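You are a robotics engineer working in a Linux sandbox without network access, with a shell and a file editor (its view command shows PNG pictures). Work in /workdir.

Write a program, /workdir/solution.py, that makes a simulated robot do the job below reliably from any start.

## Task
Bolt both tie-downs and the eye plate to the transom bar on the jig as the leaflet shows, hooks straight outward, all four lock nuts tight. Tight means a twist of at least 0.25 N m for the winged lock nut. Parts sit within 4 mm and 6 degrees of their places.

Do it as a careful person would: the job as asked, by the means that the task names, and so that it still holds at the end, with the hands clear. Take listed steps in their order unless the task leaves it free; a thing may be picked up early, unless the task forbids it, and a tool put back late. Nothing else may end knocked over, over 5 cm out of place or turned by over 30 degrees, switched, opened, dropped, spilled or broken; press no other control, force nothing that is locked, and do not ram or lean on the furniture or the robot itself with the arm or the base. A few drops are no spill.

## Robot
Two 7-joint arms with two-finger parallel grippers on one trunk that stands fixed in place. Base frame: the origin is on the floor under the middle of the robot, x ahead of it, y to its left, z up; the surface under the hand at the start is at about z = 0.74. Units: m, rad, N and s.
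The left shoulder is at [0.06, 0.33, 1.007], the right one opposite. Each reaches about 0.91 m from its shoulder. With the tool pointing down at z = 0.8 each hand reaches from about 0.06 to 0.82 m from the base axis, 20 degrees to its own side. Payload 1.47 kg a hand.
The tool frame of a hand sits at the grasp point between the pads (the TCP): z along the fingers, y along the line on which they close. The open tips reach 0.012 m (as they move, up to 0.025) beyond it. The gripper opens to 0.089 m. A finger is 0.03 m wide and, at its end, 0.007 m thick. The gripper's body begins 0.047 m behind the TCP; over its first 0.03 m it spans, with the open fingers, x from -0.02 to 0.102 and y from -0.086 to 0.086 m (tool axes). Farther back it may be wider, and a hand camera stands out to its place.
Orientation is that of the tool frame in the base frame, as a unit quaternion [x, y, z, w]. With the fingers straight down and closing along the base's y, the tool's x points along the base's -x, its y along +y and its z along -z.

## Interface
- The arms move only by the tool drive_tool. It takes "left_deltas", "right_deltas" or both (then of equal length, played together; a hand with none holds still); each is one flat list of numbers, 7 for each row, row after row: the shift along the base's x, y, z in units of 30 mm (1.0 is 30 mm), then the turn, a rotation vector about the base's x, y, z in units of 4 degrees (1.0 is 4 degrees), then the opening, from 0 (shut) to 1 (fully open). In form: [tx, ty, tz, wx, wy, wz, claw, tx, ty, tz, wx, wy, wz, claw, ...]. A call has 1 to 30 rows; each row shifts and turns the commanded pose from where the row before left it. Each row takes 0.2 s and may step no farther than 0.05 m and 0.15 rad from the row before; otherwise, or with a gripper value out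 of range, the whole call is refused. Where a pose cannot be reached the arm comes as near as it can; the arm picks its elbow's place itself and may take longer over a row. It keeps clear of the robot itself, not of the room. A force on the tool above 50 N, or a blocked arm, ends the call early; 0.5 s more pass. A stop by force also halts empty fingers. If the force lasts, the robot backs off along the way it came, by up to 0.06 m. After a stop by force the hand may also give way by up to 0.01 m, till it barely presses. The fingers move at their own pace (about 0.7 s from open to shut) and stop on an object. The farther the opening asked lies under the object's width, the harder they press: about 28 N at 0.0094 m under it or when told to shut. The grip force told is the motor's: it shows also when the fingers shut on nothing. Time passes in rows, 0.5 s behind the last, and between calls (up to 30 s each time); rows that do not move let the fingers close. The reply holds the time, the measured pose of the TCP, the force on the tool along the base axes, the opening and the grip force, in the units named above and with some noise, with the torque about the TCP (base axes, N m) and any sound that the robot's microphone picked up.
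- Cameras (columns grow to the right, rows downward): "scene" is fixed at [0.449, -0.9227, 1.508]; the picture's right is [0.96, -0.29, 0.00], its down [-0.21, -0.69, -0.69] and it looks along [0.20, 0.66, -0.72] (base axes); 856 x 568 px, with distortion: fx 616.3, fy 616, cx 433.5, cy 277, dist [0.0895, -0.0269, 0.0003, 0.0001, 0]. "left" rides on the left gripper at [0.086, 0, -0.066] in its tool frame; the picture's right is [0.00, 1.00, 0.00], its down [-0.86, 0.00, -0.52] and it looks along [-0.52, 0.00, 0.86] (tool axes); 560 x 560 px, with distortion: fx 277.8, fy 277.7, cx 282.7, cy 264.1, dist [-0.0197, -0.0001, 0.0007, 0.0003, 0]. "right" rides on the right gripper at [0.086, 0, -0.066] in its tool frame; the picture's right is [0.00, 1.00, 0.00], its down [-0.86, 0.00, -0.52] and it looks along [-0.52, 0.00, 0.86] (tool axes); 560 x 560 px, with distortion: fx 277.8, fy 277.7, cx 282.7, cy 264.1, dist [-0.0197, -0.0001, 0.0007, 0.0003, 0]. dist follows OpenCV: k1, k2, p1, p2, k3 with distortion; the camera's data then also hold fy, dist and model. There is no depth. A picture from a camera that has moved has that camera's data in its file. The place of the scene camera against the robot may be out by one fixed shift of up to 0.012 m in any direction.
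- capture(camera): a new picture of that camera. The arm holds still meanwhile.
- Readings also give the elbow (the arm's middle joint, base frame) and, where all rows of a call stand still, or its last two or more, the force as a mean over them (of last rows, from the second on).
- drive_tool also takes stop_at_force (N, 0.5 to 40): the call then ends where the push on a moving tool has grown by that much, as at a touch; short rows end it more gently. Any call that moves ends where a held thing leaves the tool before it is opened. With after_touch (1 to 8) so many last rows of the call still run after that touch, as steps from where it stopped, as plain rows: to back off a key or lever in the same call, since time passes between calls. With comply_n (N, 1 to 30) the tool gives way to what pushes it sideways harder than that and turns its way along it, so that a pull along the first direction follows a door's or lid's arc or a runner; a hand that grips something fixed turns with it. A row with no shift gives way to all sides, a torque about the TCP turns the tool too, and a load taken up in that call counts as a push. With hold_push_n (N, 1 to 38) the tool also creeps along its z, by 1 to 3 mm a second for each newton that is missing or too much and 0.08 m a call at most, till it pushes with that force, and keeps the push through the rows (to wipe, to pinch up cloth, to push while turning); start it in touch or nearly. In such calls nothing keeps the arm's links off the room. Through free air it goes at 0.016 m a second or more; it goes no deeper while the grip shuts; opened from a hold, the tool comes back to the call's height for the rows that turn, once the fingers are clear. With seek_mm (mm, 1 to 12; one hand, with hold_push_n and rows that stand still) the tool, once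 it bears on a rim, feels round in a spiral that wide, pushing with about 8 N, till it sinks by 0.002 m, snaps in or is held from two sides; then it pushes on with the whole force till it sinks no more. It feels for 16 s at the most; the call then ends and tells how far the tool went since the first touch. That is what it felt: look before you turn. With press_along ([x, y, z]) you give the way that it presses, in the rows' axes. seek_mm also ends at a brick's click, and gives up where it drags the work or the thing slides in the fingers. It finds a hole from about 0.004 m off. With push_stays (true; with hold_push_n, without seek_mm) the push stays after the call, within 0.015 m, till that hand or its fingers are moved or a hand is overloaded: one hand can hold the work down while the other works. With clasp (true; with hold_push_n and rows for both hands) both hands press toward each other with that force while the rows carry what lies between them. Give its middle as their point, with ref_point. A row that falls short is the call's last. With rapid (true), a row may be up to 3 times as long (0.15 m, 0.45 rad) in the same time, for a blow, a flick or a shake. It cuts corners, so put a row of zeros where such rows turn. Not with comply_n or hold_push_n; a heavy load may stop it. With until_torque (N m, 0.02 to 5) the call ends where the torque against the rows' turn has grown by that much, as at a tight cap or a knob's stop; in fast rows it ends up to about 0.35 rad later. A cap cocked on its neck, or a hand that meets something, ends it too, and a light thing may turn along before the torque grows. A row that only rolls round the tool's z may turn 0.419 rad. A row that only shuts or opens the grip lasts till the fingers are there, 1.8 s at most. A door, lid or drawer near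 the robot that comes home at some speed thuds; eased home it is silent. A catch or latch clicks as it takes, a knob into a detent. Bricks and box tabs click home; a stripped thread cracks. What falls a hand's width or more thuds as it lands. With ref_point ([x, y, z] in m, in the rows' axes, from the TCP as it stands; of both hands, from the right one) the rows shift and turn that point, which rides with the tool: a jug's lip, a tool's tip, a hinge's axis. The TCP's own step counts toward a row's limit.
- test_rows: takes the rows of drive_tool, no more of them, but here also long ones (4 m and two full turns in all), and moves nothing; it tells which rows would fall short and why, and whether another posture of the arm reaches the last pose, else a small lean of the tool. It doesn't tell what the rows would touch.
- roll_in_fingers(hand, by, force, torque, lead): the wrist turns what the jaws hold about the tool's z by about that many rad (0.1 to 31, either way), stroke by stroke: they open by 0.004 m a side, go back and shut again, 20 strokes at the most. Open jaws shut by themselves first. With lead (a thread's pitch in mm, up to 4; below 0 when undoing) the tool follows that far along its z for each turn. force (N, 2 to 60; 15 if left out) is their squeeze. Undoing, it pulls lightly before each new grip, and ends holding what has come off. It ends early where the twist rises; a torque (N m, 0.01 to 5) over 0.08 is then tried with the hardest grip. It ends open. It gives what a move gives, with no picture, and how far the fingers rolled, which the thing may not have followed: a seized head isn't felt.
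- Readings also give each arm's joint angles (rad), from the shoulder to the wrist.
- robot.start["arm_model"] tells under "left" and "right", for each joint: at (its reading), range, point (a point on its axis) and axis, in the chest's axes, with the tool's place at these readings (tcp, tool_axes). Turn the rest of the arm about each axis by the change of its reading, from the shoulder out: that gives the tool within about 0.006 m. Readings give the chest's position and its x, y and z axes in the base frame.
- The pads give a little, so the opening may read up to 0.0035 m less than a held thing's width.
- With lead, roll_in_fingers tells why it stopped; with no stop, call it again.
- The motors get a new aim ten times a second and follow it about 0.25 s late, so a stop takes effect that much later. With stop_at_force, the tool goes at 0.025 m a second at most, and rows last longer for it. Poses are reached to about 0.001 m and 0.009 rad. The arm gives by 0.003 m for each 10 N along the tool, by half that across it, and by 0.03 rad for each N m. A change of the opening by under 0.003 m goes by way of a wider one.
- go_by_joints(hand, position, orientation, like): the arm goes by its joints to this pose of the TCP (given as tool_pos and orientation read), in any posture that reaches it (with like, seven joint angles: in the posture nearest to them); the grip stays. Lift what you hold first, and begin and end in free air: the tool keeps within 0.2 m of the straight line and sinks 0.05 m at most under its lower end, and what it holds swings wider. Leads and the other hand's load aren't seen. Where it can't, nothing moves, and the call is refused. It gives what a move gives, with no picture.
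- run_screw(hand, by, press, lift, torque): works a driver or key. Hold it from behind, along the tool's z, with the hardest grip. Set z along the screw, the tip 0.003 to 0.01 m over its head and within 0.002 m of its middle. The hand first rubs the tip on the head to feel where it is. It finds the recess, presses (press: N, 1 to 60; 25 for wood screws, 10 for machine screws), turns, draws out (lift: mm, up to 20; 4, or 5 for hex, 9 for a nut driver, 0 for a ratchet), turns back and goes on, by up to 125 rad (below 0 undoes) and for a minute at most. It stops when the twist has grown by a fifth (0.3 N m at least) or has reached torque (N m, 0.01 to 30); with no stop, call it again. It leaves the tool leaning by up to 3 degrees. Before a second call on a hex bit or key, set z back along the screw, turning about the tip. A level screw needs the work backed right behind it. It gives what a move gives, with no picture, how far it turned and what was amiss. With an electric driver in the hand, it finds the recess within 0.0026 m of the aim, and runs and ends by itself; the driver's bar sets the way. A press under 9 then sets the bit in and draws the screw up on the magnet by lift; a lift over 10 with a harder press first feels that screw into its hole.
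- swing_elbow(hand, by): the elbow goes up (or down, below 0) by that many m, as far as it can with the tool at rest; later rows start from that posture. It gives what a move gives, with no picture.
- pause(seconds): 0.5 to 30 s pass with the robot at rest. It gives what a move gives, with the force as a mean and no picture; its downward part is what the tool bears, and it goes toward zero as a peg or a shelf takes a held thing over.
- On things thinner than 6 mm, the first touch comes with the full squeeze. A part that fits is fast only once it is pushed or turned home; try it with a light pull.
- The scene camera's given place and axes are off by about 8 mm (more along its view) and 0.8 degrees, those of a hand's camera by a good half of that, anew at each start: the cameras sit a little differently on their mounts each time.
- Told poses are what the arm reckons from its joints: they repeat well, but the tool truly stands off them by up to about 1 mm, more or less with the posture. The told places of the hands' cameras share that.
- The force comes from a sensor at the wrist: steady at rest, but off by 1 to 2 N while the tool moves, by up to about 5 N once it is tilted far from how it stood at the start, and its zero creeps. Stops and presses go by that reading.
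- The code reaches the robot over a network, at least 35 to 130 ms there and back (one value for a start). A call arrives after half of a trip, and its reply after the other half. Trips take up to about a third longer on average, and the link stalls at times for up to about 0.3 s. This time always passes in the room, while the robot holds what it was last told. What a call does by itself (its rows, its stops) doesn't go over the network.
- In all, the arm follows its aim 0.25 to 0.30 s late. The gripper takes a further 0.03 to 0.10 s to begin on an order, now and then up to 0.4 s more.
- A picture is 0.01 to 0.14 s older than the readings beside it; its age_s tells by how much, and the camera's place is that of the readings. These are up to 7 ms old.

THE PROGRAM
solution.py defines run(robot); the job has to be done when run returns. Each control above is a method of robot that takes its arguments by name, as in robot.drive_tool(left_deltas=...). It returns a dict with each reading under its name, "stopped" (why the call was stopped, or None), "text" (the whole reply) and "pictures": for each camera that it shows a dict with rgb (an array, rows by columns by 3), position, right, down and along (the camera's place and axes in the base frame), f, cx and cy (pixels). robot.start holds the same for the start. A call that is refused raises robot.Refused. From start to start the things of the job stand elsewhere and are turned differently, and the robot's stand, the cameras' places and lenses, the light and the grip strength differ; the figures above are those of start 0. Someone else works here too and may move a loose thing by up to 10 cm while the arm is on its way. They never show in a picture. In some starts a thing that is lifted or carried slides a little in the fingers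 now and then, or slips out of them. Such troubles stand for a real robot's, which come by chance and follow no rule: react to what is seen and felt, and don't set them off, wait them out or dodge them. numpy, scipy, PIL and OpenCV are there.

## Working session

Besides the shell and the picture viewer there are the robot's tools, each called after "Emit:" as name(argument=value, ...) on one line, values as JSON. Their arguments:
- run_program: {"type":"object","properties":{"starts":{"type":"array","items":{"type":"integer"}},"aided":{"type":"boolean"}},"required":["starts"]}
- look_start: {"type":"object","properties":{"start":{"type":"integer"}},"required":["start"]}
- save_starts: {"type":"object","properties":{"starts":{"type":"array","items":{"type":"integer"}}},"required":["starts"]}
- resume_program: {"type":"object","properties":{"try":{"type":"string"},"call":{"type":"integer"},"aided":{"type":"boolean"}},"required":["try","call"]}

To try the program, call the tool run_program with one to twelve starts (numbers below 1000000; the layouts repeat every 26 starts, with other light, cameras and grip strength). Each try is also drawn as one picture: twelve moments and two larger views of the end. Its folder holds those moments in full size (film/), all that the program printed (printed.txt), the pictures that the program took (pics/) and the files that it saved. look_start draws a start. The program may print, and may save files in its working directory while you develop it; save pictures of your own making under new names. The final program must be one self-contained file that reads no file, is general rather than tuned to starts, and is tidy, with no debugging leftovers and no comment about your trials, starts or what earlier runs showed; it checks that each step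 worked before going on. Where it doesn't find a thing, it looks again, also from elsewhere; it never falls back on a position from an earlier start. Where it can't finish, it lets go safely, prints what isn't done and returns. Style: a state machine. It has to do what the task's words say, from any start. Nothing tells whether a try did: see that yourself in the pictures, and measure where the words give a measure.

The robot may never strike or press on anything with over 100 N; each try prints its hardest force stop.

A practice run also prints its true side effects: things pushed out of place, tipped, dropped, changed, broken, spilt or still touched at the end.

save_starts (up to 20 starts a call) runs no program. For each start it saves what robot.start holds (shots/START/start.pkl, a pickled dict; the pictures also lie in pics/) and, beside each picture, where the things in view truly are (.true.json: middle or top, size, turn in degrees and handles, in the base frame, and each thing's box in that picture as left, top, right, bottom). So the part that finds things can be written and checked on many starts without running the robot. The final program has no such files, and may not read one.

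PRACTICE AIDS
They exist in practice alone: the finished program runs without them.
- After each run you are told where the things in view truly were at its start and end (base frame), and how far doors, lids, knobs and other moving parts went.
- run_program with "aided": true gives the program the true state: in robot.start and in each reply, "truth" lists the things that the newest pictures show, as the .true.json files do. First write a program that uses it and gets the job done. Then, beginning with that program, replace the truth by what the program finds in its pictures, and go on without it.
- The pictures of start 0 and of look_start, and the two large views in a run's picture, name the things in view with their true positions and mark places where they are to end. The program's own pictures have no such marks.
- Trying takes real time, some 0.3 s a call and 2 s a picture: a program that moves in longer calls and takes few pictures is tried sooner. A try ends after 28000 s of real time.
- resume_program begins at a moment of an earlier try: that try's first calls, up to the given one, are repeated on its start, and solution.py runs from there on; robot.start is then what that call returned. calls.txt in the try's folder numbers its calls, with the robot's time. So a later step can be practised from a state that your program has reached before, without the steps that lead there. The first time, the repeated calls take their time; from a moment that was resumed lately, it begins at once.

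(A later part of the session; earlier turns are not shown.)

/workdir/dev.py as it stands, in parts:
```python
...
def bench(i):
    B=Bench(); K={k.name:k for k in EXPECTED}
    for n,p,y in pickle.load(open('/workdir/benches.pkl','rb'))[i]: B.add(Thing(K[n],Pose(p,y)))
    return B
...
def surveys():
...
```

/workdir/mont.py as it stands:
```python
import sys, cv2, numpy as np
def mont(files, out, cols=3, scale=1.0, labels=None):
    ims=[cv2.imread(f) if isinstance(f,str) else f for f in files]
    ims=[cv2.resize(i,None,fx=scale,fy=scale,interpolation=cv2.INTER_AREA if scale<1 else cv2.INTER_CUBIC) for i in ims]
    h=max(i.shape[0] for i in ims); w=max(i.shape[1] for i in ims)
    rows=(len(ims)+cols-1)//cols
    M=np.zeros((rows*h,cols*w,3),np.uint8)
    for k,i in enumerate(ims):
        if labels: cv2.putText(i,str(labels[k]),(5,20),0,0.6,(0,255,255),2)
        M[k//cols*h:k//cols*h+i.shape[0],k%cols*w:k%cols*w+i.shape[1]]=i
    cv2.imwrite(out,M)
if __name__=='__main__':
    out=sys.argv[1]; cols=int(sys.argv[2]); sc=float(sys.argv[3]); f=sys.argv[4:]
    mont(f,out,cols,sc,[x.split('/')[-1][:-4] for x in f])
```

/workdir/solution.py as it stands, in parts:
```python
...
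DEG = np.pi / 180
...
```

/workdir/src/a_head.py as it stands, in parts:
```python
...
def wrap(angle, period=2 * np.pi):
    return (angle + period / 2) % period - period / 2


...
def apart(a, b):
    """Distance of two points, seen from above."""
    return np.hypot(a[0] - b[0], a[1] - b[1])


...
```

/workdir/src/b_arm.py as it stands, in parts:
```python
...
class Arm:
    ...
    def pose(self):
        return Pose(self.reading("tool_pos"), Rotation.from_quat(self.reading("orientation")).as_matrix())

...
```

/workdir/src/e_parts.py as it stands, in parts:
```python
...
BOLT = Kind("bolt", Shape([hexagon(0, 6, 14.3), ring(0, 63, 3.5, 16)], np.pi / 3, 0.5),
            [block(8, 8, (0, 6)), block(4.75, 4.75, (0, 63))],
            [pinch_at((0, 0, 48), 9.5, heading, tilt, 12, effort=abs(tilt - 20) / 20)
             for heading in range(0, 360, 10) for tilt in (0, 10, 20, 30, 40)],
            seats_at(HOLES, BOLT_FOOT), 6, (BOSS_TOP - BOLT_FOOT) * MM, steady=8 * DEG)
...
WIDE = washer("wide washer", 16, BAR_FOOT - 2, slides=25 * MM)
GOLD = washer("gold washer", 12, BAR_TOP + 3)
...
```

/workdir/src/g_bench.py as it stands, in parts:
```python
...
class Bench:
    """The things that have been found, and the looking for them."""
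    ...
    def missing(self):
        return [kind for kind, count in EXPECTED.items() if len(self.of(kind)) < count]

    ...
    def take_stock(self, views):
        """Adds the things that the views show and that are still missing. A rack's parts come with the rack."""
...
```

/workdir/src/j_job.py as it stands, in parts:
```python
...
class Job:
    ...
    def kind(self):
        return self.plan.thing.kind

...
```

```bash
cd /workdir; cat src/j_job.py
```

```text
# ---------------------------------------------------------------- the job


class State(Enum):
    SURVEY = auto()
    SEARCH = auto()
    CHOOSE = auto()
    REVIEW = auto()
    APPROACH = auto()
    LOCATE = auto()
    DRAG = auto()
    PICK = auto()
    SET_DOWN = auto()
    ALIGN = auto()
    INSERT = auto()
    CHECK_BOLT = auto()
    STRAIGHTEN = auto()
    CHECK = auto()
    THREAD = auto()
    RUN_DOWN = auto()
    TIGHTEN = auto()
    RECOVER = auto()
    FINISH = auto()
    DONE = auto()


OVERVIEW_YS = {"left": (0.42, 0.17), "right": (-0.55, -0.31, -0.07)}
VANTAGES = ((0.61, 0.41), (0.76, 0.29), (0.66, 0.34), (0.56, 0.29))  # the camera's x, and its height over the bench
LOOKS = (((0, 31), (60, 10), (-60, 10), (0, 50)), ((100, 0), (-100, 0), (-40, 60), (40, 60)))  # swings and tilts
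SEARCH_OFFSETS = [0.19 * unit(angle * DEG) for angle in (90, 270, 150, 210, 30, 330)] + [(0, y, 0) for y in (0.4, -0.4)]
NUDGES = [np.zeros(3)] + [2.2 * MM * unit(angle * DEG) for angle in (0, 180, 60, 240, 300, 120)]
FAINT, FAIR, SURE = 0.3, 0.45, 0.6  # shares of a thing's edges that a picture confirms
SNUG, TIGHT = 0.15, 0.42  # N m
FEWEST_TURNS, MOST_TURNS = 4.7, 9.0
PATIENCE = 20  # setbacks after which no new carry is begun


class Job:
    """The state machine: each state is a method that returns the next state."""

    def __init__(self, link):
        self.link = link
        self.arms = [Arm(link, "left"), Arm(link, "right")]
        self.bench = Bench()
        self.planner = Planner(self.arms, self.bench)
        self.state = State.SURVEY
        self.plan = Plan()
        self.held = None
        self.fork = None
        self.reviewed = False
        self.clear_at = 0.0
        self.misses = 0
        self.searches = 0
        self.setbacks = 0
        self.faults = []

    def run(self):
        while self.state is not State.DONE:
            checkpoint(self, self.state.name)  #D
            try:
                self.state = getattr(self, self.state.name.lower())()
            except Trouble as trouble:
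                self.state = self.setback(trouble, State.RECOVER)
        undone = [f"{count} x {kind.name} not mounted" for kind in LEAFLET_ORDER
                  if (count := len(self.bench.free_seats(kind)))] + self.faults
        print("not done: " + ", ".join(undone) if undone else "done: all parts are mounted and all four nuts are tight")

    def setback(self, reason, remedy):
        """Tells what went wrong. Returns the state that deals with it, unless too much has gone wrong."""
        print(f"{self.state.name.lower()}: {reason}")
        dbg("SETBACK", self.state.name, reason)  #D
        self.setbacks += 1
        if self.state is State.FINISH:
            return State.DONE
        return remedy if self.setbacks <= PATIENCE + 4 else State.FINISH

    @property
    def arm(self):
        return self.plan.arm

    @property
    def thing(self):
        return self.plan.thing

    @property
    def kind(self):
        return self.plan.thing.kind

    def park(self, arm):
        """Takes an empty arm home, and there back into its plain posture."""
        travel(arm, arm.home, Obstacles(self.bench.things))
        arm.go_by_joints(arm.home)

    def go(self, arm, goal):
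        """Takes the arm and what it holds to the goal, with the other arm out of the way."""
        for other in self.arms:
            if other is not arm and apart(other.aim.place, other.home.place) > 0.01:
                self.park(other)
        if self.held:
            travel(arm, goal, Obstacles(self.bench.besides(self.thing)), self.held.carry(self.kind.hull))
            self.check_hold()
        else:
            travel(arm, goal, Obstacles(self.bench.things))

    def check_hold(self):
        self.thing.pose = self.arm.pose @ self.held
        if not self.arm.holds:
            raise Trouble(f"the {self.kind.name} is not in the fingers")

    # ------------------------------------------------------------ finding

    def look(self, arm, pose):
        self.go(arm, pose)
        return arm.picture()

    def overview(self, arm, x, height):
        """Pictures of the arm's side of the bench."""
        views = [self.look(arm, camera_over(np.array([x, y, TABLE]), 0.0, height)) for y in OVERVIEW_YS[arm.side]]
        self.park(arm)
        return views

    def survey(self):
        """Finds how the cameras sit on their mounts, and where the things are."""
        views = []
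        for arm in self.arms:
            arm.go_by_joints(arm.home)
        for arm in self.arms:
            high = self.overview(arm, *VANTAGES[0])
            middle = np.array([0.66, (0.27 + 0.08 * (self.setbacks % 3)) * arm.sign, TABLE])
            low = [self.look(arm, camera_over(middle, heading * DEG, 0.25, tilt * DEG))
                   for heading, tilt in ((0, 35), (80, 0), (0, 0), (-80, 0))]
            arm.mount, agreeing = solve_mount(high + low, middle)
            dbg("mount", arm.mount[:3] / MM, arm.mount[3:] / DEG, agreeing)  #D
            if agreeing < 200:
                return self.setback(f"the {arm.side} camera sees too little of the bench's grain", State.SURVEY)
            views += high
        self.bench.take_stock(views)
        return State.SEARCH

    def search(self):
        """Looks over the bench for what is missing, each time from other places."""
        for _ in VANTAGES:
            if not self.bench.missing():
                break
            dbg("missing", [kind.name for kind in self.bench.missing()], show=True)  #D
            self.searches += 1
            vantage = VANTAGES[self.searches % len(VANTAGES)]
            self.bench.take_stock([view for arm in self.arms for view in self.overview(arm, *vantage)])
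        if missing := self.bench.missing():
            return self.setback("not found: " + ", ".join(kind.name for kind in missing), State.FINISH)
        return State.CHOOSE

    def review(self):
        self.bench.review([view for arm in self.arms for view in self.overview(arm, *VANTAGES[0])])
        self.reviewed = True
        return State.CHOOSE

    def choose(self):
        """Plans the next carry; one that needs room on the bench waits for a fresh look at it."""
        kind = next((kind for kind in LEAFLET_ORDER if self.bench.waiting(kind)), None)
        if kind is None or self.setbacks > PATIENCE or any(thing.shifts > PATIENCE / 2 for thing in self.bench.things):
            return State.FINISH
        self.plan = self.planner.next_step(kind)
        if not self.reviewed and (kind is BAR or self.plan.seat is None):
            return State.REVIEW
        if self.plan.thing is None:
            hope = any(thing.shunned for thing in self.bench.things)
            for thing in self.bench.things:
                thing.shunned = ()
            return self.setback(f"no way is left to mount the {kind.name}", State.CHOOSE if hope else State.FINISH)
        self.reviewed = self.reviewed and self.plan.seat is None
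        dbg("-----", self.kind.name, self.plan.seat, self.arm.side, pz(self.plan.grasp.tool), self.plan.cost, pz(self.plan.goal))  #D
        return State.APPROACH

    def hover_pose(self):
        """The tool's pose above the grasp, with the finger tips clear of the thing."""
        tool = backed(self.thing.pose @ self.plan.grasp.tool, self.plan.grasp.inward)
        return tool + max(0.035, self.thing.hull[:, 2].max() + 0.014 - self.arm.hull(tool)[:, 2].min()) * UP

    def approach(self):
        """Goes over the thing and makes sure that it is still there."""
        arm, thing, shape = self.arm, self.thing, self.kind.shape
        if arm.askew:
            dbg("askew", arm.reading("joint angles"))  #D
            self.park(arm)
        arm.grip(self.plan.grasp.width + self.plan.grasp.room)
        hover = self.hover_pose()
        if thing.fallen or self.plan.grasp.inward:
            self.go(arm, hover)
            return State.PICK
        behind = (hover.place - thing.pose.carry(shape.edges[:, :3].mean(0))) @ unit(lean_and_heading(hover.axes)[1])
        view = self.look(arm, backed(hover, behind * (behind > 0.03)))
        angle = 0.0 if thing.rack else min(shape.period / 2, max(4 * DEG, 5 * MM / shape.span))
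        pose, support = self.bench.pinpoint(view, shape.edges, thing.pose, on_level(6 * MM, angle),
                                            [thing.rack] if thing.rack else [])
        dbg("hover", pz(thing.pose), pz(pose), support, err(self.kind, pose))  #D
        if support < (FAINT if thing.shunned else FAIR):
            return self.setback(f"the {self.kind.name} is not where it was seen", State.LOCATE)
        thing.pose = pose
        return State.DRAG if self.plan.grasp.drags else State.PICK

    def look_around(self, offset=(0, 0, 0), looks=LOOKS[0]):
        """Looks from four sides at the bench near the thing's last place. Returns whether it lies there."""
        middle = at_height(self.thing.pose.carry(self.kind.shape.edges[:, :3].mean(0)) + offset, TABLE)
        arm = min(self.arms, key=lambda arm: apart(arm.shoulder, middle) - 0.1 * (arm is self.arm))
        views = [self.look(arm, camera_over(middle, arm.outward(middle) + swing * DEG, 0.25, tilt * DEG))
                 for swing, tilt in looks]
        return self.bench.find_again(self.thing, views, middle, 0.14, self.kind.postures)

    def locate(self):
        """Finds the thing anew, ever farther from its last place. If it has not moved, it will be taken another way."""
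        thing, before = self.thing, self.thing.pose
        offsets = [offset for offset in SEARCH_OFFSETS if (np.abs(before.place + offset - BENCH_MIDDLE)[:2] < BENCH_REACH).all()]
        if not (any(self.look_around(looks=looks) for looks in LOOKS) or any(map(self.look_around, offsets))):
            return self.setback(f"the {self.kind.name} is not to be found", State.FINISH)
        dbg("located", self.kind.name, pz(before), pz(thing.pose), self.kind.postures.index(thing.posture), err(self.kind, thing.pose), show=True)  #D
        if apart(thing.pose.place, before.place) > 4 * MM or np.abs(thing.pose.axes - before.axes).max() > 0.1:
            thing.shunned = ()
        elif self.plan.grasp in thing.posture.grasps:
            thing.shunned, thing.doubts = (*thing.shunned, self.plan.grasp), (*thing.doubts, before.place)
        for seat in self.bench.free_seats(self.kind):
            if np.linalg.norm(thing.pose.place - self.bench.seat_pose(self.kind, seat).place) < 4 * MM:
                thing.seat = seat
        return State.CHOOSE

    # ------------------------------------------------------------ taking and leaving

    def drag(self):
        """Hooks the finger tips into two of the bar's holes and slides it along the bench."""
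        arm, thing, grasp = self.arm, self.thing, self.plan.grasp
        tool = thing.pose @ grasp.tool
        if lower(arm, tool + 3 * MM * UP, 5, 4 * MM):
            raise Trouble("the fingers met something above the bar")
        arm.move(arm.aim - 0.011 * UP, step=MM, stop_at_force=5)
        sunk = arm.pose.place - tool.place
        dbg("hooked", sunk / MM, arm.reading("ft_force"))  #D
        if sunk[2] > -2.5 * MM:
            raise Trouble("the finger tips did not find the bar's holes")
        path = [pose @ grasp.tool + sunk - 4.5 * MM * UP for pose in slide_path(thing.pose, self.plan.goal, 4)]
        arm.move(*path, step=0.004, stop_at_force=28)
        thing.lay(arm.pose @ grasp.tool.inverse)
        dbg("dragged", pz(thing.pose), pz(self.plan.goal), arm.reading("ft_force"))  #D
        arm.move(arm.aim + 0.03 * UP, step=0.01)
        return State.CHOOSE

    def pick(self):
        arm, thing, grasp = self.arm, self.thing, self.plan.grasp
        tool, hover = thing.pose @ grasp.tool, self.hover_pose()
        if apart(arm.aim.place, hover.place) > 0.01:
            self.go(arm, hover)
        if grasp.inward:
            low = tool + 3 * MM * UP
            if arm.move(backed(low, grasp.inward), low, step=5 * MM, stop_at_force=5):
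                raise Trouble(f"the fingers met something on their way to the {self.kind.name}")
        if not lower(arm, tool, 5, 4 * MM) and grasp.sink:
            arm.move(arm.aim - grasp.sink * UP, step=0.5 * MM, stop_at_force=3)
        dbg("down", (arm.pose.place - tool.place) / MM)  #D
        if arm.pose.place[2] > tool.place[2] + 2.5 * MM:
            raise Trouble(f"the fingers met something on their way down to the {self.kind.name}")
        arm.grip(grasp.width - grasp.squeeze)
        dbg("grip", arm.width / MM, grasp.width / MM, arm.reading("ft_force"), arm.reading("grip_force"))  #D
        if not (arm.holds and grasp.lifted.width - 3.5 * MM < arm.width < grasp.width + 3 * MM):
            raise Trouble(f"the fingers did not close on the {self.kind.name}")
        self.held = grasp.held(thing.pose.inverse @ arm.pose)
        self.misses, self.clear_at = 0, self.kind.entry + 2 * MM
        if thing.loose:
            self.draw_out()
        arm.move(arm.aim + 0.025 * UP, step=0.005)
        dbg("lifted", arm.width / MM, err(self.kind, arm.pose @ self.held, arm))  #D
        self.check_hold()
        return State.SET_DOWN if self.plan.seat is None else State.ALIGN

    def draw_out(self):
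        """Takes the part in hand out from under anything that hangs over it."""
        arm = self.arm
        shift = way_out(arm, self.held.carry(self.kind.hull), Obstacles(self.bench.mounted[1:]),
                        Obstacles(self.bench.besides(self.thing)))
        dbg("way out", shift / MM)  #D
        if shift.any() and arm.move(arm.aim + 3 * MM * UP, arm.aim + 3 * MM * UP + shift, step=0.005, stop_at_force=12):
            raise Trouble(f"the {self.kind.name} is caught under a mounted part")

    def release(self):
        """Lets go and rises until the fingers are clear of the part and of the bolts."""
        arm = self.arm
        self.thing.pose, self.thing.rack, self.held = arm.pose @ self.held, None, None
        arm.grip(arm.width + 7 * MM)
        top = max(self.thing.hull[:, 2].max(), TABLE + BOLT_TOP * MM if self.plan.seat is not None else 0)
        arm.move(arm.aim + max(0.025, top + 0.014 - arm.hull(arm.aim)[:, 2].min()) * UP, step=0.012)

    def set_down(self):
        arm, rest = self.arm, self.plan.goal @ self.held.inverse
        self.go(arm, rest + 0.022 * UP)
        arm.move(rest - 9 * MM * UP, step=2 * MM, stop_at_force=3 + self.kind.weight)
        dbg("set down", pz(arm.pose @ self.held), arm.reading("ft_force"))  #D
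        self.release()
        after = State.LOCATE if self.thing.fallen else State.CHOOSE
        self.thing.lay(self.thing.pose)
        return after

    # ------------------------------------------------------------ mounting

    def beside(self, tool):
        """The pose next to this one from which the camera looks past the fingers at the seat."""
        if self.kind in (BAR, TIE):
            sideways = at_height(tool.axes[:, 1], 0)
            sideways *= np.sign(sideways @ (self.arm.shoulder - tool.place))
            return tool + sideways * (0.06 if self.kind is BAR else 0.042)
        return backed(tool, 0.035)

    def align(self):
        """Sights the seat from beside it with the part in hand, so that the arm's own errors drop out."""
        plan, kind, jig = self.plan, self.kind, self.bench.jig
        view = self.look(self.arm, self.beside(plan.goal @ self.held.inverse + (kind.entry + 0.02) * UP))
        seen, support = self.bench.pinpoint(view, seat_marks(kind, plan.seat), jig.pose, on_level(4.5 * MM),
                                            self.bench.mounted)
        dbg("seat", (seen.place - jig.pose.place) / MM, support)  #D
        plan.goal.place = seen.carry(kind.seats[plan.seat].place)
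        return State.INSERT

    def insert(self):
        """Lowers the part on its seat by feel, and tries a little to the side where it does not go on."""
        arm, plan, kind = self.arm, self.plan, self.kind
        seated = plan.goal @ self.held.inverse
        seated += yawed(lean_and_heading(seated.axes)[1]) @ NUDGES[self.misses]
        drop = max(plan.grasp.lifted.drop, kind.slides)
        arm.move(seated + (self.clear_at + (6 * MM if self.misses else SLIDE + 4 * MM)) * UP, step=0.012)
        touched = lower(arm, seated + self.clear_at * UP, 3, 2 * MM, self.held.place)
        dbg("above", touched, ((arm.pose @ self.held).place - plan.goal.place) / MM, err(kind, arm.pose @ self.held, arm))  #D
        height = arm.pose.place[2] - seated.place[2] if touched else np.inf
        passed = kind.entry - 4 * MM
        while height == np.inf or drop + 2.5 * MM < height < passed:
            before, way = height, arm.pose.place[2] - seated.place[2] - drop + 2 * MM
            step = 1.5 * MM if height < np.inf else MM + way / 60
            arm.move(arm.aim - way * UP, step=step, stop_at_force=3 + kind.weight / 2)
            height = arm.pose.place[2] - seated.place[2]
            dbg("touch", ((arm.pose @ self.held).place - plan.goal.place) / MM, drop / MM, arm.reading("ft_force"))  #D
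            if height > before - MM or kind is NUT:
                break
        self.check_hold()
        if kind is NUT:
            return State.THREAD
        if height > passed and kind is not BOLT:
            return self.missed(height)
        self.release()
        return self.first_check()

    def missed(self, height):
        self.misses, self.clear_at = self.misses + 1, max(self.clear_at, height + 2 * MM)
        dbg("MISS", self.kind.name, height / MM, show=True)  #D
        self.arm.move(self.arm.aim + 8 * MM * UP, step=4 * MM)
        if self.misses == len(NUDGES):
            raise Trouble(f"the {self.kind.name} does not go on")
        return State.INSERT

    def first_check(self):
        """What a part that was let go at its seat asks for first: a bolt leans easily until the bar holds it."""
        self.thing.pose, self.misses = self.plan.goal, 0
        return State.CHECK_BOLT if self.kind in (BOLT, WIDE) else State.CHECK

    def confirm(self, shape, pose):
        """How well the camera confirms that a shape stands at the pose; it looks from elsewhere too if need be."""
        arm, large, best = self.arm, shape.span > 0.03, 0.0
        middle = pose.carry(shape.top[:, :3].mean(0))
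        tools = [camera_over(middle, arm.outward(middle) + swing * DEG, 0.175, tilt * DEG)
                 for swing, tilt in ((0, 10), (50, 20), (-50, 0))]
        for tool in [arm.aim, *tools] if large else tools:
            view = self.look(arm, tool)
            seen, support = self.bench.pinpoint(view, shape.top, pose, on_level(3 * MM, 3 * DEG * large))
            dbg("check", self.kind.name, (seen.place - pose.place) / MM, wrap(seen.yaw - pose.yaw) / DEG, support, err(self.kind, self.plan.goal))  #D
            if apart(seen.place, pose.place) < 2.5 * MM:
                best = max(best, support)
            if best > SURE:
                break
        return best

    @property
    def socket(self):
        """Where the head of the bolt belongs that is being worked at."""
        return Pose(at_height(self.plan.goal.place, TABLE + BOLT_FOOT * MM))

    def check_bolt(self):
        """Looks whether the bolt's tip stands right above its socket."""
        if self.confirm(BOLT.shape, self.socket) <= SURE:
            self.misses += 1
            return self.setback("the bolt does not stand upright", State.STRAIGHTEN if self.misses < 4 else State.FINISH)
        if self.kind is not BOLT:
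            return State.CHECK
        self.thing.seat = self.plan.seat
        return State.CHOOSE

    def straighten(self):
        """Rights a leaning bolt by shutting the fingers round its shank, from two sides in turn."""
        arm, socket = self.arm, self.socket
        for swing in (45, -45):
            tool = socket @ pinch_at((0, 0, 50), 9.5, arm.outward(socket.place) / DEG + swing, 20, 10).tool
            arm.grip(64 * MM)
            self.go(arm, tool + 0.04 * UP)
            if not lower(arm, tool, 3, 4 * MM):
                for opening in (40, 26, 17, 11.5, 30):
                    arm.grip(opening * MM)
            arm.move(arm.aim + 0.04 * UP, step=0.01)
        return State.CHECK_BOLT

    def check(self):
        """Looks whether the part sits on its seat. In doubt, it makes sure that the part does not lie beside it."""
        support = self.confirm(self.kind.shape, self.plan.goal)
        if support <= SURE:  #D
            dbg("UNCONFIRMED", self.kind.name, support, show=True)  #D
        if support < FAINT or support <= SURE and self.look_around():
            return self.setback(f"the {self.kind.name} is not on its seat", State.LOCATE)
        self.thing.seat = self.plan.seat
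        return State.CHOOSE

    def thread(self):
        """Turns the nut on under a light push, and tries with a light pull whether the thread has caught."""
        arm = self.arm
        for _ in range(2):
            nut = arm.aim @ self.held - 1.5 * MM * UP
            arm.follow([Pose(nut.place, yawed(-angle) @ nut.axes) @ self.held.inverse
                        for angle in np.linspace(0, NUT.twist / 2, 8)])
            dbg("twist", ((arm.pose @ self.held).place - self.plan.goal.place) / MM, arm.reading("ft_force"), arm.twist)  #D
            arm.move(arm.aim - 5 * MM * UP, step=0.7 * MM, stop_at_force=2.5)
        nut = arm.pose @ self.held
        arm.move(arm.aim + 4.5 * MM * UP, step=0.6 * MM, stop_at_force=3)
        rise = (arm.pose @ self.held).place[2] - nut.place[2]
        dbg("pull", (nut.place - self.plan.goal.place) / MM, rise / MM, arm.reading("ft_force"))  #D
        if rise > 1.5 * MM:
            return self.missed(nut.place[2] - self.plan.goal.place[2])
        self.release()
        self.fork = Fork(arm, Pose(at_height((nut.place + self.plan.goal.place) / 2, nut.place[2]), nut.yaw))
        self.misses = 0
        return State.RUN_DOWN

    def run_down(self):
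        """One stroke of the fingers on the wings."""
        fork = self.fork
        if not fork.engage():
            self.misses += 1
            dbg("FORK MISS", show=True)  #D
            if self.misses > 6:
                raise Trouble("the fingers do not come down on the wings")
            fork.wings += 35 * DEG
            return State.RUN_DOWN
        stopped = fork.turn_to(fork.LAST, 0.41 if fork.turns < FEWEST_TURNS else 0.15, until_torque=SNUG)
        dbg("stroke", fork.turns, bool(stopped), fork.twist, fork.zero, self.arm.width / MM, self.arm.reading("ft_force"), fork.lean / DEG)  #D
        if stopped or fork.twist > SNUG:
            return State.TIGHTEN
        if fork.turns < MOST_TURNS:
            return State.RUN_DOWN
        self.fork = None
        self.arm.follow(fork.way_out())
        return self.setback("the nut does not get tight", State.LOCATE)

    def tighten(self):
        """Turns on in small steps until the torque, read at rest, is well over what is asked."""
        arm, fork = self.arm, self.fork
        while fork.twist < TIGHT:
            if fork.heading < -150 * DEG:
                return State.RUN_DOWN
            if stopped := fork.turn_to(fork.heading - 0.1, 0.06, rest=2):
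                raise Trouble(f"the fingers were stopped on the nut: {stopped}")
            dbg("tighten", fork.turns, fork.heading / DEG, fork.twist, arm.width / MM, arm.reading("ft_force"))  #D
        dbg("TIGHT", fork.turns, fork.twist, show=True)  #D
        arm.follow(fork.way_out())
        self.thing.pose = Pose(self.plan.goal.place, fork.outward + fork.wings)
        self.thing.seat, self.fork = self.plan.seat, None
        if fork.turns < FEWEST_TURNS:
            self.faults.append("a wing nut binds before it is down")
        return State.CHOOSE

    # ------------------------------------------------------------ setbacks and the end

    def recover(self):
        """Gets the hand clear. What it still holds is put down for a new grip; what it has lost is looked for."""
        arm, thing, plan = self.arm, self.thing, self.plan
        if thing is None or thing.seat is not None:
            return State.SEARCH if self.bench.things else State.SURVEY
        if self.held:
            thing.pose = arm.pose @ self.held
        if not (self.held and arm.holds):
            self.held = None
            arm.grip(arm.width + 7 * MM)
        arm.move(arm.aim + 0.04 * UP, step=0.01)
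        dbg("recover", bool(self.held), pz(thing.pose), err(self.kind, thing.pose, arm), show=True)  #D
        if self.fork:
            self.fork.engaged, self.misses = False, 0
            return State.RUN_DOWN
        if not self.held:
            at_seat = plan.seat is not None and apart(thing.pose.place, plan.goal.place) < 8 * MM
            return self.first_check() if at_seat and self.kind is not NUT else State.LOCATE
        if thing.fallen:
            return State.SET_DOWN
        plan = self.planner.by_stages(thing, self.bench.besides(thing), self.bench.overhang(thing), plan)
        if plan.thing is None:
            return State.FINISH
        self.plan = plan
        return State.SET_DOWN

    def finish(self):
        """Lowers what is still held until it rests, lets go of it and takes both hands away."""
        if self.held:
            self.arm.move(self.arm.aim - (self.arm.aim.place[2] - TABLE) * UP, step=3 * MM, stop_at_force=4)
            self.release()
        for arm in self.arms:
            self.park(arm)
        return State.DONE


def run(robot):
    Job(Link(robot)).run()
```

```bash
cd /workdir; cat src/g_bench.py; cat src/e_parts.py
```

```text
# ---------------------------------------------------------------- what is on the bench

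BENCH_MIDDLE, BENCH_REACH = np.array([0.73, -0.05, TABLE]), np.array([0.25, 0.68])
EXPECTED = {JIG: 1, BAR: 1, WIDE_RACK: 1, GOLD_RACK: 1, EYE: 1, TIE: 2, BOLT_RACK: 1, NUT: 4,
            WIDE: 4, GOLD: 4, BOLT: 4}  # the plainest first: what is found rules out its look-alikes


class Bench:
    """The things that have been found, and the looking for them."""

    def __init__(self):
        self.things = []

    def of(self, kind):
        return [thing for thing in self.things if thing.kind is kind]

    def besides(self, thing):
        return [other for other in self.things if other is not thing]

    def in_rack(self, rack):
        return [thing for thing in self.things if thing.rack is rack and thing.seat is None]

    def apart_from(self, thing):
        """The things that do not move with this one."""
        return [other for other in self.besides(thing) if other not in self.in_rack(thing)]

    @property
    def mounted(self):
        return [self.jig] + [thing for thing in self.things if thing.seat is not None]

    @property
    def jig(self):
        return self.of(JIG)[0]

    def free_seats(self, kind):
        return [seat for seat in range(len(kind.seats)) if all(thing.seat != seat for thing in self.of(kind))]

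    def seat_pose(self, kind, seat):
        return self.jig.pose @ kind.seats[seat]

    def waiting(self, kind):
        """The parts of a kind that are still to be mounted, in the order of the seats."""
        return sorted((thing for thing in self.of(kind) if thing.seat is None),
                      key=lambda thing: self.jig.pose.inverse.carry(thing.pose.place)[0])

    def seat_for(self, thing):
        return self.free_seats(thing.kind)[self.waiting(thing.kind).index(thing)]

    def overhang(self, thing):
        """The room that the large parts other than this one will take once they are mounted."""
        return [Thing(kind, self.seat_pose(kind, self.seat_for(other)))
                for kind in (BAR, TIE) for other in self.waiting(kind) if other is not thing]

    @cached_property
    def spots(self):
        """Places that are sure to be on the bench: those between the things as they first stood."""
        corners = np.vstack([thing.hull[:, :2] for thing in self.things])
        outline = cv2.convexHull(corners.astype(np.float32))
        ticks = [np.arange(low, high, pitch) for low, high, pitch in zip(corners.min(0), corners.max(0), (0.008, 0.02))]
        return np.array([(x, y, TABLE) for x, y in product(*ticks) if cv2.pointPolygonTest(outline, (x, y), True) > 0.02])

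    def missing(self):
        return [kind for kind, count in EXPECTED.items() if len(self.of(kind)) < count]

    def candidates(self, posture, views, middle, reach, others, feet=(TABLE,)):
        """Where near middle the views show a thing in this posture, on one of the levels feet: (score, pose)."""
        obstacles, shape = Obstacles(others), posture.shape
        for score, level in sweep(views, shape.laid(posture.pose), middle, reach, feet, obstacles):
            pose, spot = level @ posture.pose, level.place[None]
            borne = level.place[2] == TABLE or obstacles.clearance(spot) < MM
            free = (obstacles.clearance(spot + max(4 * MM, posture.pose.place[2]) * UP) > 2.5 * MM
                    and obstacles.clearance(pose.carry(shape.edges[:, :3])) > -3 * MM)
            if borne and free and shape.looks_right(views, pose):
                dbg("  candidate", pz(pose), score)  #D
                yield score, pose

    def take_stock(self, views):
        """Adds the things that the views show and that are still missing. A rack's parts come with the rack."""
        racked = [kind for rack_kind, kind, _, _ in STOCK if not self.of(rack_kind)]
        for kind in [kind for kind in self.missing() if kind not in racked]:
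            for _, pose in self.candidates(kind.upright, views, BENCH_MIDDLE, BENCH_REACH, self.things):
                self.add(Thing(kind, fit(views, kind.shape.edges, pose, ON_LEVEL)[0]))
                if len(self.of(kind)) == EXPECTED[kind]:
                    break

    def find_again(self, thing, views, middle, reach, postures):
        """Looks for a thing in its rack, then near middle in any of the postures. A rack takes its parts along."""
        kind = thing.kind
        if thing.rack:
            self.find_again(thing.rack, views, thing.rack.pose.place, 0.12, thing.rack.kind.postures)
            pose, support = fit(views, kind.shape.top, thing.rack.pose @ thing.nook, on_level(2 * MM))
            dbg("  nook", pz(pose), support)  #D
            if support > 0.5:
                thing.pose, thing.posture = pose, kind.upright
                return True
        others = [other for other in self.apart_from(thing) if not (other.kind is BOLT and kind in (WIDE, GOLD))]
        feet = Obstacles([other for other in others if other.kind.shape.span > kind.shape.span]).levels(middle, reach)
        found = [(score - 0.04 * sum(apart(pose.place, place) < 0.012 for place in thing.doubts), pose, posture)
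                 for posture in postures
                 for score, pose in islice(self.candidates(posture, views, middle, reach, others, feet), 3)]
        found = [(score, pose, posture) for score, pose, posture in found if score > posture.shape.least]
        if not found:
            return False
        _, pose, thing.posture = max(found, key=lambda candidate: candidate[0])
        if not thing.fallen:
            turned = wrap(pose.yaw - thing.pose.yaw, kind.shape.period) if kind.shape.period else 0.0
            pose = fit(views, kind.shape.edges, Pose(pose.place, thing.pose.yaw + turned), ON_LEVEL)[0]
        dbg("found", kind.name, pz(thing.pose), pz(pose), _)  #D
        for part in self.in_rack(thing):
            part.pose = pose @ part.nook
        thing.pose, thing.rack = pose, None
        return True

    def review(self, views):
        """Follows the things that somebody may have moved."""
        for thing in self.things:
            if thing.loose and not thing.fallen or self.in_rack(thing):
                self.find_again(thing, views, thing.pose.place, 0.12, [thing.posture])

    def pinpoint(self, view, edges, pose, freedom, landmarks=()):
        """Sights edges in the frame of pose: first together with those of the landmarks near them, then alone.

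        Returns the pose, and the share of the edges that the view confirms.
        """
        obstacles = Obstacles(self.things)

        def shown(some):
            return some[~obstacles.hide(pose.carry(some[:, :3]), view.place)]

        own = shown(edges)
        around = np.vstack([own] + [shown(carried(pose.inverse @ thing.pose, thing.kind.shape.edges))
                                    for thing in landmarks])
        around = around[cdist(around[:, :2], edges[:, :2]).min(1) < 0.03]
        coarse, support = sight(view, around, pose, freedom)
        if len(around) == len(own):
            return coarse, support
        fine, own_support = fit([view], own, coarse, on_level(MM), (2, 1.5))
        dbg("  pinpoint", (coarse.place - pose.place) / MM, (fine.place - coarse.place) / MM, len(own), len(around))  #D
        trusted = own_support > 0.6 and apart(fine.place, coarse.place) < 1.5 * MM
        return fine if trusted else coarse, max(support, own_support)

    def add(self, thing):
        """Notes a thing and, for a rack, the four parts that stand in it."""
        self.things.append(thing)
        if thing.kind is JIG and np.sin(thing.pose.yaw) < 0:
            thing.pose = thing.pose @ Pose((0, 0, 0), np.pi)
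        for rack_kind, kind, pitch, z in STOCK:
            if thing.kind is rack_kind:
                nooks = [Pose(np.array([x, 0, z]) * MM) for x in row_of_four(pitch)]
                self.things += [Thing(kind, thing.pose @ nook, thing, nook) for nook in nooks]
# ---------------------------------------------------------------- the parts (sizes in mm)


def hexagon(x, z, across_flats):
    corners = [unit(angle) * across_flats / np.sqrt(3) + [x, 0, z] for angle in np.arange(30, 391, 60) * DEG]
    return np.vstack([stroke(a + 0.15 * (b - a), b + 0.15 * (a - b), 4) for a, b in zip(corners, corners[1:])])


@dataclass(eq=False)
class Grasp:
    """The tool's pose in a part's frame, and the width between the pads there."""
    tool: Pose
    width: float
    room: float
    effort: float
    mounting: float = 0.0
    drags: bool = False
    flush: object = None
    sink: float = 0.0
    inward: float = 0.0
    squeeze: float = 0.02

    @property
    def lifted(self):
        """What the grasp becomes in the air, where a box in a rolled grasp turns flush with the pads."""
        return self.flush or self

    @cached_property
    def drop(self):
        """How high above a flat seat the part has to be let go, for the fingers to stay clear of that seat."""
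        lowest = self.tool.carry([(x, 0, tip_reach(self.width)) for x in (-0.015, 0.015)])[:, 2].min()
        return max(0.0, 1.1 * MM - lowest)

    def held(self, reached):
        """The part's pose in the tool's frame, once the pads have centred it from where the tool reached."""
        miss = self.tool.inverse @ reached
        return (self.lifted.tool @ Pose(miss.place * [1, 0, 1], turn(rotvec(miss.axes) * [0, 1, 0]))).inverse


def pinch(tips, width, heading, tilt, roll=0.0, room=12, effort=0.0, **rest):
    """The grasp that has the middle of the finger tips at tips. A very flat one comes down behind and moves inward."""
    axes = attitude(heading * DEG, tilt * DEG, roll * DEG)
    place = np.array(tips) * MM - axes[:, 2] * tip_reach(width * MM)
    return Grasp(Pose(place, axes), width * MM, room * MM, effort, inward=0.06 * (tilt > 55), **rest)


def pinch_at(spot, width, heading, tilt, depth, aside=0.0, **rest):
    """The grasp that has the spot depth behind the tips, and aside from the pads' middle toward their low side."""
    axes = attitude(heading * DEG, tilt * DEG)
    return pinch(np.array(spot) + depth * axes[:, 2] + aside * axes[:, 0], width, heading, tilt, **rest)


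def pinch_shallow(z, width, heading, tilt, **rest):
    """A grasp on a part's upright axis at the height z, with the finger tips reaching little beyond."""
    return pinch_at((0, 0, z), width, heading, tilt, 3.5, min(tilt / 2.2, 9.3), **rest)


def pinch_low(spot, width, heading, tilt, depth=7.0, roll=0.0, **rest):
    """A grasp with the finger tips' low corner that deep under the spot, or else down to a touch on the level below."""
    axes, floor = attitude(heading * DEG, tilt * DEG, roll * DEG), 1.2 + (width / 2 + 10) * np.sin(abs(roll) * DEG)
    low = max(floor, spot[2] - depth)
    behind = max(0.3 / np.tan(abs(tilt) * DEG), (spot[2] - low) * np.tan((45 - abs(tilt)) * DEG))
    tips = at_height(spot, low) + np.sign(tilt) * (15 * axes[:, 0] - behind * unit(heading * DEG))
    return pinch(tips, width, heading, tilt, roll, sink=3.5 * MM * (low < floor + 1), **rest)


def pinch_across(x, width, top, low, heading, tilt, roll, **rest):
    """A grasp across a box that lies along x. Rolled, it holds between one side and the far upper edge."""
    flush = pinch_across(x, width, top, low + 0.95 * abs(roll), heading, tilt, 0, **rest) if roll else None
    low += 15 * np.sin(tilt * DEG) + 10 * np.sin(abs(roll) * DEG)
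    span = width * np.cos(roll * DEG) + (top - low) * np.sin(abs(roll) * DEG)
    way = np.sign(roll * np.cos(heading * DEG))
    tips = (x, way * (span * np.cos(roll * DEG) - width) / 2, low + span / 2 * np.sin(abs(roll) * DEG))
    return pinch(tips, span, heading, tilt, roll, flush=flush, **rest)


@dataclass(eq=False)
class Posture:
    """A way to lie on something level: the thing's pose over that level, how it then looks and how it may be taken."""
    pose: Pose
    shape: Shape
    grasps: list


@dataclass(eq=False)
class Kind:
    """A sort of thing: how it looks, what room it takes, how it may be held and where it belongs on the jig.

    Let go at a lean under steady, it comes to stand upright.
    """
    name: str
    shape: Shape
    blocks: list
    grasps: list = ()
    seats: list = ()
    turns: int = 1
    entry: float = 0.0
    weight: float = 0.0
    twist: float = 0.0
    slides: float = 0.0
    steady: float = 20 * DEG

    def __post_init__(self):
        self.hull = np.vstack([fill(*bounds, 9 * MM) for bounds in self.blocks])
        self.upright = Posture(Pose((0, 0, 0)), self.shape, self.grasps)
        self.postures = [self.upright]

    def may_lie(self, shape, leans, width=0.0, waists=()):
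        """Adds postures, given as turns about z, x and y in degrees.

        With waists it is then taken across its width: each gives a height on its axis, the tips' depth and a roll.
        """
        for angles in leans:
            axes = Rotation.from_euler("zxy", angles, degrees=True).as_matrix()
            pose = Pose(-at_height(axes @ shape.edges[:, :3].mean(0), (self.hull @ axes[2]).min()), axes)
            grasps = [pinch_low(pose.carry(z * MM * UP) / MM, width, heading + 90 * bool(angles[1]), tilt, depth, roll,
                                room=room, effort=rank + 8 / room + 2 * (tilt > 55), squeeze=8 * MM)
                      for rank, (z, depth, roll) in enumerate(waists)
                      for heading, tilt, room in product((0, 180), (-30, -20, -10, 10, 20, 30, 40, 50, 60), (14, 6))]
            grasps = [replace(grasp, tool=pose.inverse @ grasp.tool) for grasp in grasps]
            usual = [grasp for grasp in self.grasps if not grasp.flush and axes[2] @ grasp.tool.axes[:, 2] < -0.6]
            self.postures.append(Posture(pose, shape, grasps or usual))


def seats_at(xs, z, yaws=(0, 0, 0, 0)):
    return [Pose(np.array([x, 0, z]) * MM, yaw) for x, yaw in zip(xs, yaws)]


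def washer(name, radius, z, slides=0.0):
    headings = range(0, 360, 10)
    grasps = [pinch_shallow(1, 2 * radius, heading, tilt, room=9, effort=abs(tilt - 20) / 20, squeeze=5.5 * MM)
              for heading in headings for tilt in (0, 10, 20, 30, 40)]
    grasps += [pinch_low((0, 0, 1), 2 * radius, heading, tilt, room=7, effort=abs(tilt - 20) / 10, squeeze=4.5 * MM)
               for heading in headings for tilt in (10, 20, 35, 60)]
    kind = Kind(name, Shape([ring(0, 2, radius, 32), ring(0, 1.9, 5.85, 16)], 0.0, 0.7),
                [block(0.9 * radius, 0.9 * radius, (0, 2))], grasps, seats_at(HOLES, z), 36, (BOLT_TOP - z) * MM,
                slides=slides, steady=45 * DEG)
    kind.may_lie(kind.shape, [(0, 0, lean) for lean in (20, 38, 56)], 2 * radius, [(1, 7, 0), (1, 3.5, 0), (1, 2, 0)])
    return kind


def rack(name, length, width, top, rings, pitch, peg_top, least):
    edges = [frame(length, width, top)] + [ring(x, *rings) for x in row_of_four(pitch)]
    pegs = [block((x - 5, x + 5), 5, (0, peg_top)) for x in row_of_four(pitch)]
    return Kind(name, Shape(edges, np.pi, least), [block(length / 2, width / 2, (0, top))] + pegs)


HOLES = np.array([-120.0, -48.0, 48.0, 120.0])
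BOSS_TOP, BOLT_FOOT, BOLT_TOP, BAR_FOOT, BAR_TOP = 18.8, 13.6, 76.8, 21.8, 59.8

JIG = Kind("jig", Shape([frame(338, 58, 7.5)] + [ring(x, BOSS_TOP, 13.3) for x in HOLES], np.pi, 0.6),
           [block(169, 29, (0, 7.5))] + [block((x - 13, x + 13), 13, (0, BOSS_TOP)) for x in HOLES])
BOLT_RACK = rack("bolt rack", 171, 41, 10.5, (10.5, 9.6), 42, 10.5, 0.55)
WIDE_RACK = rack("rack of wide washers", 197, 38, 6, (21, 16), 50, 25, 0.68)
GOLD_RACK = rack("rack of gold washers", 167, 38, 6, (21, 12), 43, 25, 0.64)

BOLT = Kind("bolt", Shape([hexagon(0, 6, 14.3), ring(0, 63, 3.5, 16)], np.pi / 3, 0.5),
            [block(8, 8, (0, 6)), block(4.75, 4.75, (0, 63))],
            [pinch_at((0, 0, 48), 9.5, heading, tilt, 12, effort=abs(tilt - 20) / 20)
             for heading in range(0, 360, 10) for tilt in (0, 10, 20, 30, 40)],
            seats_at(HOLES, BOLT_FOOT), 6, (BOSS_TOP - BOLT_FOOT) * MM, steady=8 * DEG)
SHANK = np.vstack([stroke((-3, y, 9), (-3, y, 39), 8) for y in (-1.2, 0, 1.2)])
BOLT.may_lie(Shape([stroke((-2, y, 9), (-2, y, 40), 9) for y in (-3.3, 3.3)]
                   + [stroke((-2, y, 44), (-2, y, 58), 3) for y in (-4.4, 4.4)]
                   + [ring(0, *band, (135, 225)) for band in ((0, 7.5, 6), (6, 7.5, 4), (41.5, 4.75, 4))], 0, 0.45,
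                   [(SHANK, stroke((0, y, 12), (0, y, 39), 8), 0.06) for y in (-8, 8)]
                   + [(SHANK, stroke((-3, 0, 45), (-3, 0, 59), 8), 0.12),
                      (stroke((-7, -3, 3), (-7, 3, 3), 5), stroke((0, -4, -8), (0, 4, -8), 5), 0.0)]),
             [(0, 0, lean) for lean in (82, 93, 104)], 9.5, [(36, 7, 0), (50, 7, 0), (36, 3, 0), (54, 3, 0), (22, 3, 0)])
WIDE = washer("wide washer", 16, BAR_FOOT - 2, slides=25 * MM)
GOLD = washer("gold washer", 12, BAR_TOP + 3)
BAR = Kind("bar", Shape([frame(520, 50, 38)] + [ring(x, 38, 5.4, 12) for x in HOLES], np.pi, 0.6),
           [block(260, 25, (0, 38))],
           [pinch_across(14 * np.tan(tilt * DEG) * np.cos(heading * DEG), 50, 38, 6, heading, tilt, roll, room=16,
                         effort=abs(roll) / 4 + tilt / 30, mounting=(roll / 3.5) ** 2)
            for heading in (0, 180) for tilt in (0, 10, 20, 28, 35) for roll in (0, -6, 6, -11, 11, -15, 15)]
           + [pinch_at(((a + b) / 2, 0, 38), opening, heading, 45, 0, 15, room=0, effort=5, mounting=np.inf, drags=True)
              for a, b, opening in zip(HOLES, HOLES[1:], (65, 88.8, 65)) for heading in (90, 270)],
           seats_at([0], BAR_FOOT), 2, (BOLT_TOP - BAR_FOOT) * MM, weight=6.0)
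EYE = Kind("eye plate", Shape([frame(132, 40, 3, 9)] + [ring(x, 3, 5.4, 12) for x in HOLES[1:3]], np.pi, 0.7),
           [block(66, 20, (0, 3)), block(3.5, 18, (0, 41))],
           [pinch_at((0, 0, 28), 7, heading, tilt, 14, room=16, effort=abs(tilt - 20) / 20)
            for heading in (90, 270) for tilt in (0, 10, 20, 30, 40, 50)]
           + [pinch_at((0, 0, 20), 36, heading, tilt, 8, effort=tilt / 20, mounting=np.inf)
              for heading in (0, 180) for tilt in (0, 15, 30, 40, 50)],
           seats_at([0], BAR_TOP), 2, (BOLT_TOP - BAR_TOP) * MM, weight=1.6)
EYE.may_lie(Shape([EYE.shape.edges], 0, 0.55), [(0, 18, 0)] + [(0, roll, pitch) for roll in (-15, 0, 15) for pitch in (11, 25)])
STRAP = np.vstack([stroke((72, y, 40), (98, y, 40), 5) for y in (-8, 0, 8)])
TIE = Kind("tie-down",
           Shape([stroke((-18, -16, 3), (-18, 16, 3), 10), ring(0, 3, 5.4, 14)]
                 + [stroke((-12, y, 3), (36, y, 3), 14) for y in (-22, 22)], 2 * np.pi, 0.7,
                 [(ring(8, 3, 16), STRAP, 0.38), (ring(30, 0, 60), STRAP, 0.16)]),
           [block((-18, 48), 22, (0, 3)), block((48, 139), 28, (0, 30)), block((57, 130), 28, (0, 41)),
            block((66, 117), 28, (0, 53)), block((110, 146), 22, (30, 62)), block((139, 198), 20, (0, 20))],
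           [pinch_across(93 + 10 * np.tan(tilt * DEG) * np.cos(heading * DEG), 56, 50, 10 - abs(roll) / 6, heading, tilt,
                         roll, room=14, effort=abs(roll) / 6 + tilt / 30, 
                         mounting=0 if heading == 180 and roll == 0 else np.inf)
            for heading in (0, 180) for tilt in (0, 10, 20, 30, 40) for roll in (0, -8, 8, -15, 15, -22, 22, -28, 28)],
           seats_at(HOLES[[0, 3]], BAR_TOP, (np.pi, 0)), 1, (BOLT_TOP - BAR_TOP) * MM, weight=2.4)
TIE.may_lie(TIE.shape, [(0, 0, -9), (0, 0, 9), (0, -15, 0), (0, 15, 0)])
NUT = Kind("wing nut",
           Shape([ring(0, 12, 8.5, 16), ring(0, 12, 6.7, 12)]
                 + [stroke((s * 14, y, 22), (s * 21, y, 22), 4) for s in (-1, 1) for y in (-2.15, 2.15)], np.pi, 0.5,
                 [(ring(0, 12, 7.6), ring(0, 12, 2), 0.15)]),
           [block(8.5, 8.5, (0, 12)), block(23, 2.2, (7, 22))],
           [pinch_shallow(8, 17, heading + skew, tilt, room=14, effort=tilt / 15 + abs(skew) / 20, 
                          mounting=0 if tilt <= 20 else np.inf)
            for heading in (0, 180) for skew in (0, -18, 18) for tilt in (0, 10, 20, 30, 45, 60)]
           + [pinch_at((0, 0, 18), 46, heading, tilt, 8, effort=2 + tilt / 15, mounting=np.inf)
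              for heading in (90, 270) for tilt in (0, 15, 30, 45, 60)],
           seats_at(HOLES, BAR_TOP + 5), 36, (BOLT_TOP - BAR_TOP - 5) * MM, twist=80 * DEG, steady=33 * DEG)
WINGS = [outline([(s * x, 2.15, z) for x, z in ((9, 2), (19.7, 6.7), (23.5, 13.5), (21.5, 21.6), (15.5, 21.6), (9, 11))])
         for s in (-1, 1)]
WING_TIPS = [(14, 9, 0), (14, 9, -9), (14, 9, 9)]
NUT_FOOT = [ring(0, 0, 8.5, 16), ring(0, 0, 4.7, 10)]
BLADES = [(stroke((s * 15, 2.15, 8), (s * 19, 2.15, 19), 5), stroke((s * 27, 0, 8), (s * 27, 0, 22), 5), 0.11) for s in (-1, 1)]
NUT.may_lie(Shape(WINGS + [ring(0, z, 8.5, 6, (30, 150)) for z in (0, 12)], 0, 0.42, BLADES),
            [(-16, 90, 0), (16, 90, 0)], 46, WING_TIPS)
NUT.may_lie(Shape(WINGS + NUT_FOOT, 0, 0.42, BLADES), [(0, 123, 0)], 46, WING_TIPS)
NUT.may_lie(Shape(NUT_FOOT + [stroke((s * 11, y, 3), (s * 20, y, 7), 4) for s in (-1, 1) for y in (-2.15, 2.15)], 0, 0.55),
            [(0, 180, 0)], 46, WING_TIPS)


def seat_marks(kind, seat):
    """The edges, in the jig's frame, of what a part has to meet: a socket's boss, or the tips of bolts."""
    if kind is BOLT:
        return ring(HOLES[seat], BOSS_TOP, 13.3, 32)
    xs = {BAR: HOLES, EYE: HOLES[1:3]}.get(kind, [kind.seats[seat].place[0] / MM])
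    return np.vstack([ring(x, BOLT_TOP, 3.4, 16) for x in xs])


STOCK = ((BOLT_RACK, BOLT, 42, 6), (WIDE_RACK, WIDE, 50, 19), (GOLD_RACK, GOLD, 43, 19))
LEAFLET_ORDER = (BOLT, WIDE, BAR, EYE, TIE, GOLD, NUT)
```

```bash
cd /workdir; cat > t9.py <<'E'
from dev import *
import multiprocessing as mp
S=list(surveys())
def job(k):
    name,i,get=S[k]; t0=time.time()
    try: V=get()
    except Exception as e: return f'{name} load {e}'
    B=Bench(); B.take_stock(V); R=bench(i); s=f'{name} L{i} n{len(V)} miss {[m.name for m in B.missing()]}'
    for t in B.things:
        c=[r for r in R.things if r.kind is t.kind]
        r=min(c,key=lambda r:apart(r.pose.place,t.pose.place)); d=apart(r.pose.place,t.pose.place)
        a=abs(wrap(r.pose.yaw-t.pose.yaw,t.kind.shape.period)) if t.kind.shape.period>0.01 and t.kind not in (BOLT,WIDE,GOLD) else 0
        if d>0.003 or a>8*DEG: s+=f' !{t.kind.name} {d*1e3:.0f}mm {a/DEG:.0f}deg'
    return s+f' {time.time()-t0:.0f}s'
if __name__=='__main__':
    with mp.Pool(2) as p:
        for r in p.imap(job,range(len(S))): print(r,flush=True)
E
export OMP_NUM_THREADS=1; timeout 570 python3 t9.py
```

```text
007_0 L0 n5 miss [] 14s
007_1 L1 n5 miss ['wing nut'] 14s
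007_2 L2 n5 miss [] 15s
007_3 L3 n5 miss [] 15s
007_4 L4 n5 miss [] 15s
007_5 L5 n5 miss [] 14s
007_6 L6 n5 miss [] 17s
007_7 L7 n5 miss [] 13s
007_8 L8 n5 miss [] 18s
007_9 L9 n5 miss [] 17s
007_10 L10 n5 miss [] 15s
007_11 L11 n5 miss [] 15s
007_12 L12 n5 miss [] 15s
007_13 L13 n5 miss [] 15s
007_14 L14 n5 miss [] 15s
007_15 L15 n5 miss [] 16s
007_16 L16 n5 miss [] 17s
007_17 L17 n5 miss [] 18s
007_18 L18 n5 miss [] 17s
007_19 L19 n5 miss [] 18s
007_20 L20 n5 miss [] 18s
007_21 L21 n5 miss [] 15s
007_22 L22 n5 miss [] 13s
007_23 L23 n5 miss [] 13s
007_24 L24 n5 miss [] 14s
007_25 L25 n5 miss [] 14s
026_start65 L13 n5 miss [] 16s
026_start53 L1 n5 miss [] !wing nut 4mm 9deg !wing nut 4mm 8deg 17s
026_start34 L8 n5 miss [] 20s
026_start33 L7 n5 miss [] !wing nut 4mm 0deg 16s
026_start31 L5 n5 miss [] 14s
026_start30 L4 n5 miss [] !tie-down 3mm 0deg 16s
025_start88 L10 n5 miss [] !bolt rack 3mm 0deg !bolt 3mm 0deg !bolt 3mm 0deg !bolt 3mm 0deg !bolt 3mm 0deg !wing nut 3mm 0deg 15s
025_start87 L9 n5 miss [] !wing nut 3mm 0deg 14s
025_start86 L8 n5 miss [] !wing nut 3mm 0deg 14s
025_start78 L0 n5 miss [] 15s
025_start73 L21 n5 miss [] 14s
025_start59 L7 n5 miss [] 15s
025_start58 L6 n5 miss [] !wing nut 1mm 8deg 17s
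025_start57 L5 n5 miss [] 17s
025_start56 L4 n5 miss [] !wing nut 3mm 0deg 19s
025_start54 L2 n5 miss [] !eye plate 4mm 0deg !wing nut 5mm 0deg !wing nut 4mm 1deg 17s
022_start76 L24 n5 miss [] 16s
022_start67 L15 n5 miss [] 16s
022_start55 L3 n5 miss [] 16s
022_start44 L18 n5 miss [] !wing nut 2mm 8deg 16s
017_start52 L0 n5 miss [] !bolt rack 4mm 0deg !bolt 4mm 0deg !bolt 4mm 0deg !bolt 4mm 0deg !bolt 4mm 0deg 15s
017_start46 L20 n5 miss [] 15s
017_start39 L13 n5 miss [] 16s
017_start36 L10 n5 miss [] !wing nut 4mm 0deg !wing nut 3mm 0deg 16s
016_start50 L24 n5 miss [] 17s
016_start35 L9 n5 miss [] 16s
016_start32 L6 n5 miss [] 16s
016_start29 L3 n5 miss [] !bolt rack 4mm 0deg !bolt 4mm 0deg !bolt 4mm 0deg !bolt 4mm 0deg !bolt 4mm 0deg 17s
016_start28 L2 n5 miss [] 20s
016_start27 L1 n5 miss [] !wing nut 3mm 0deg !wing nut 3mm 9deg 16s
```

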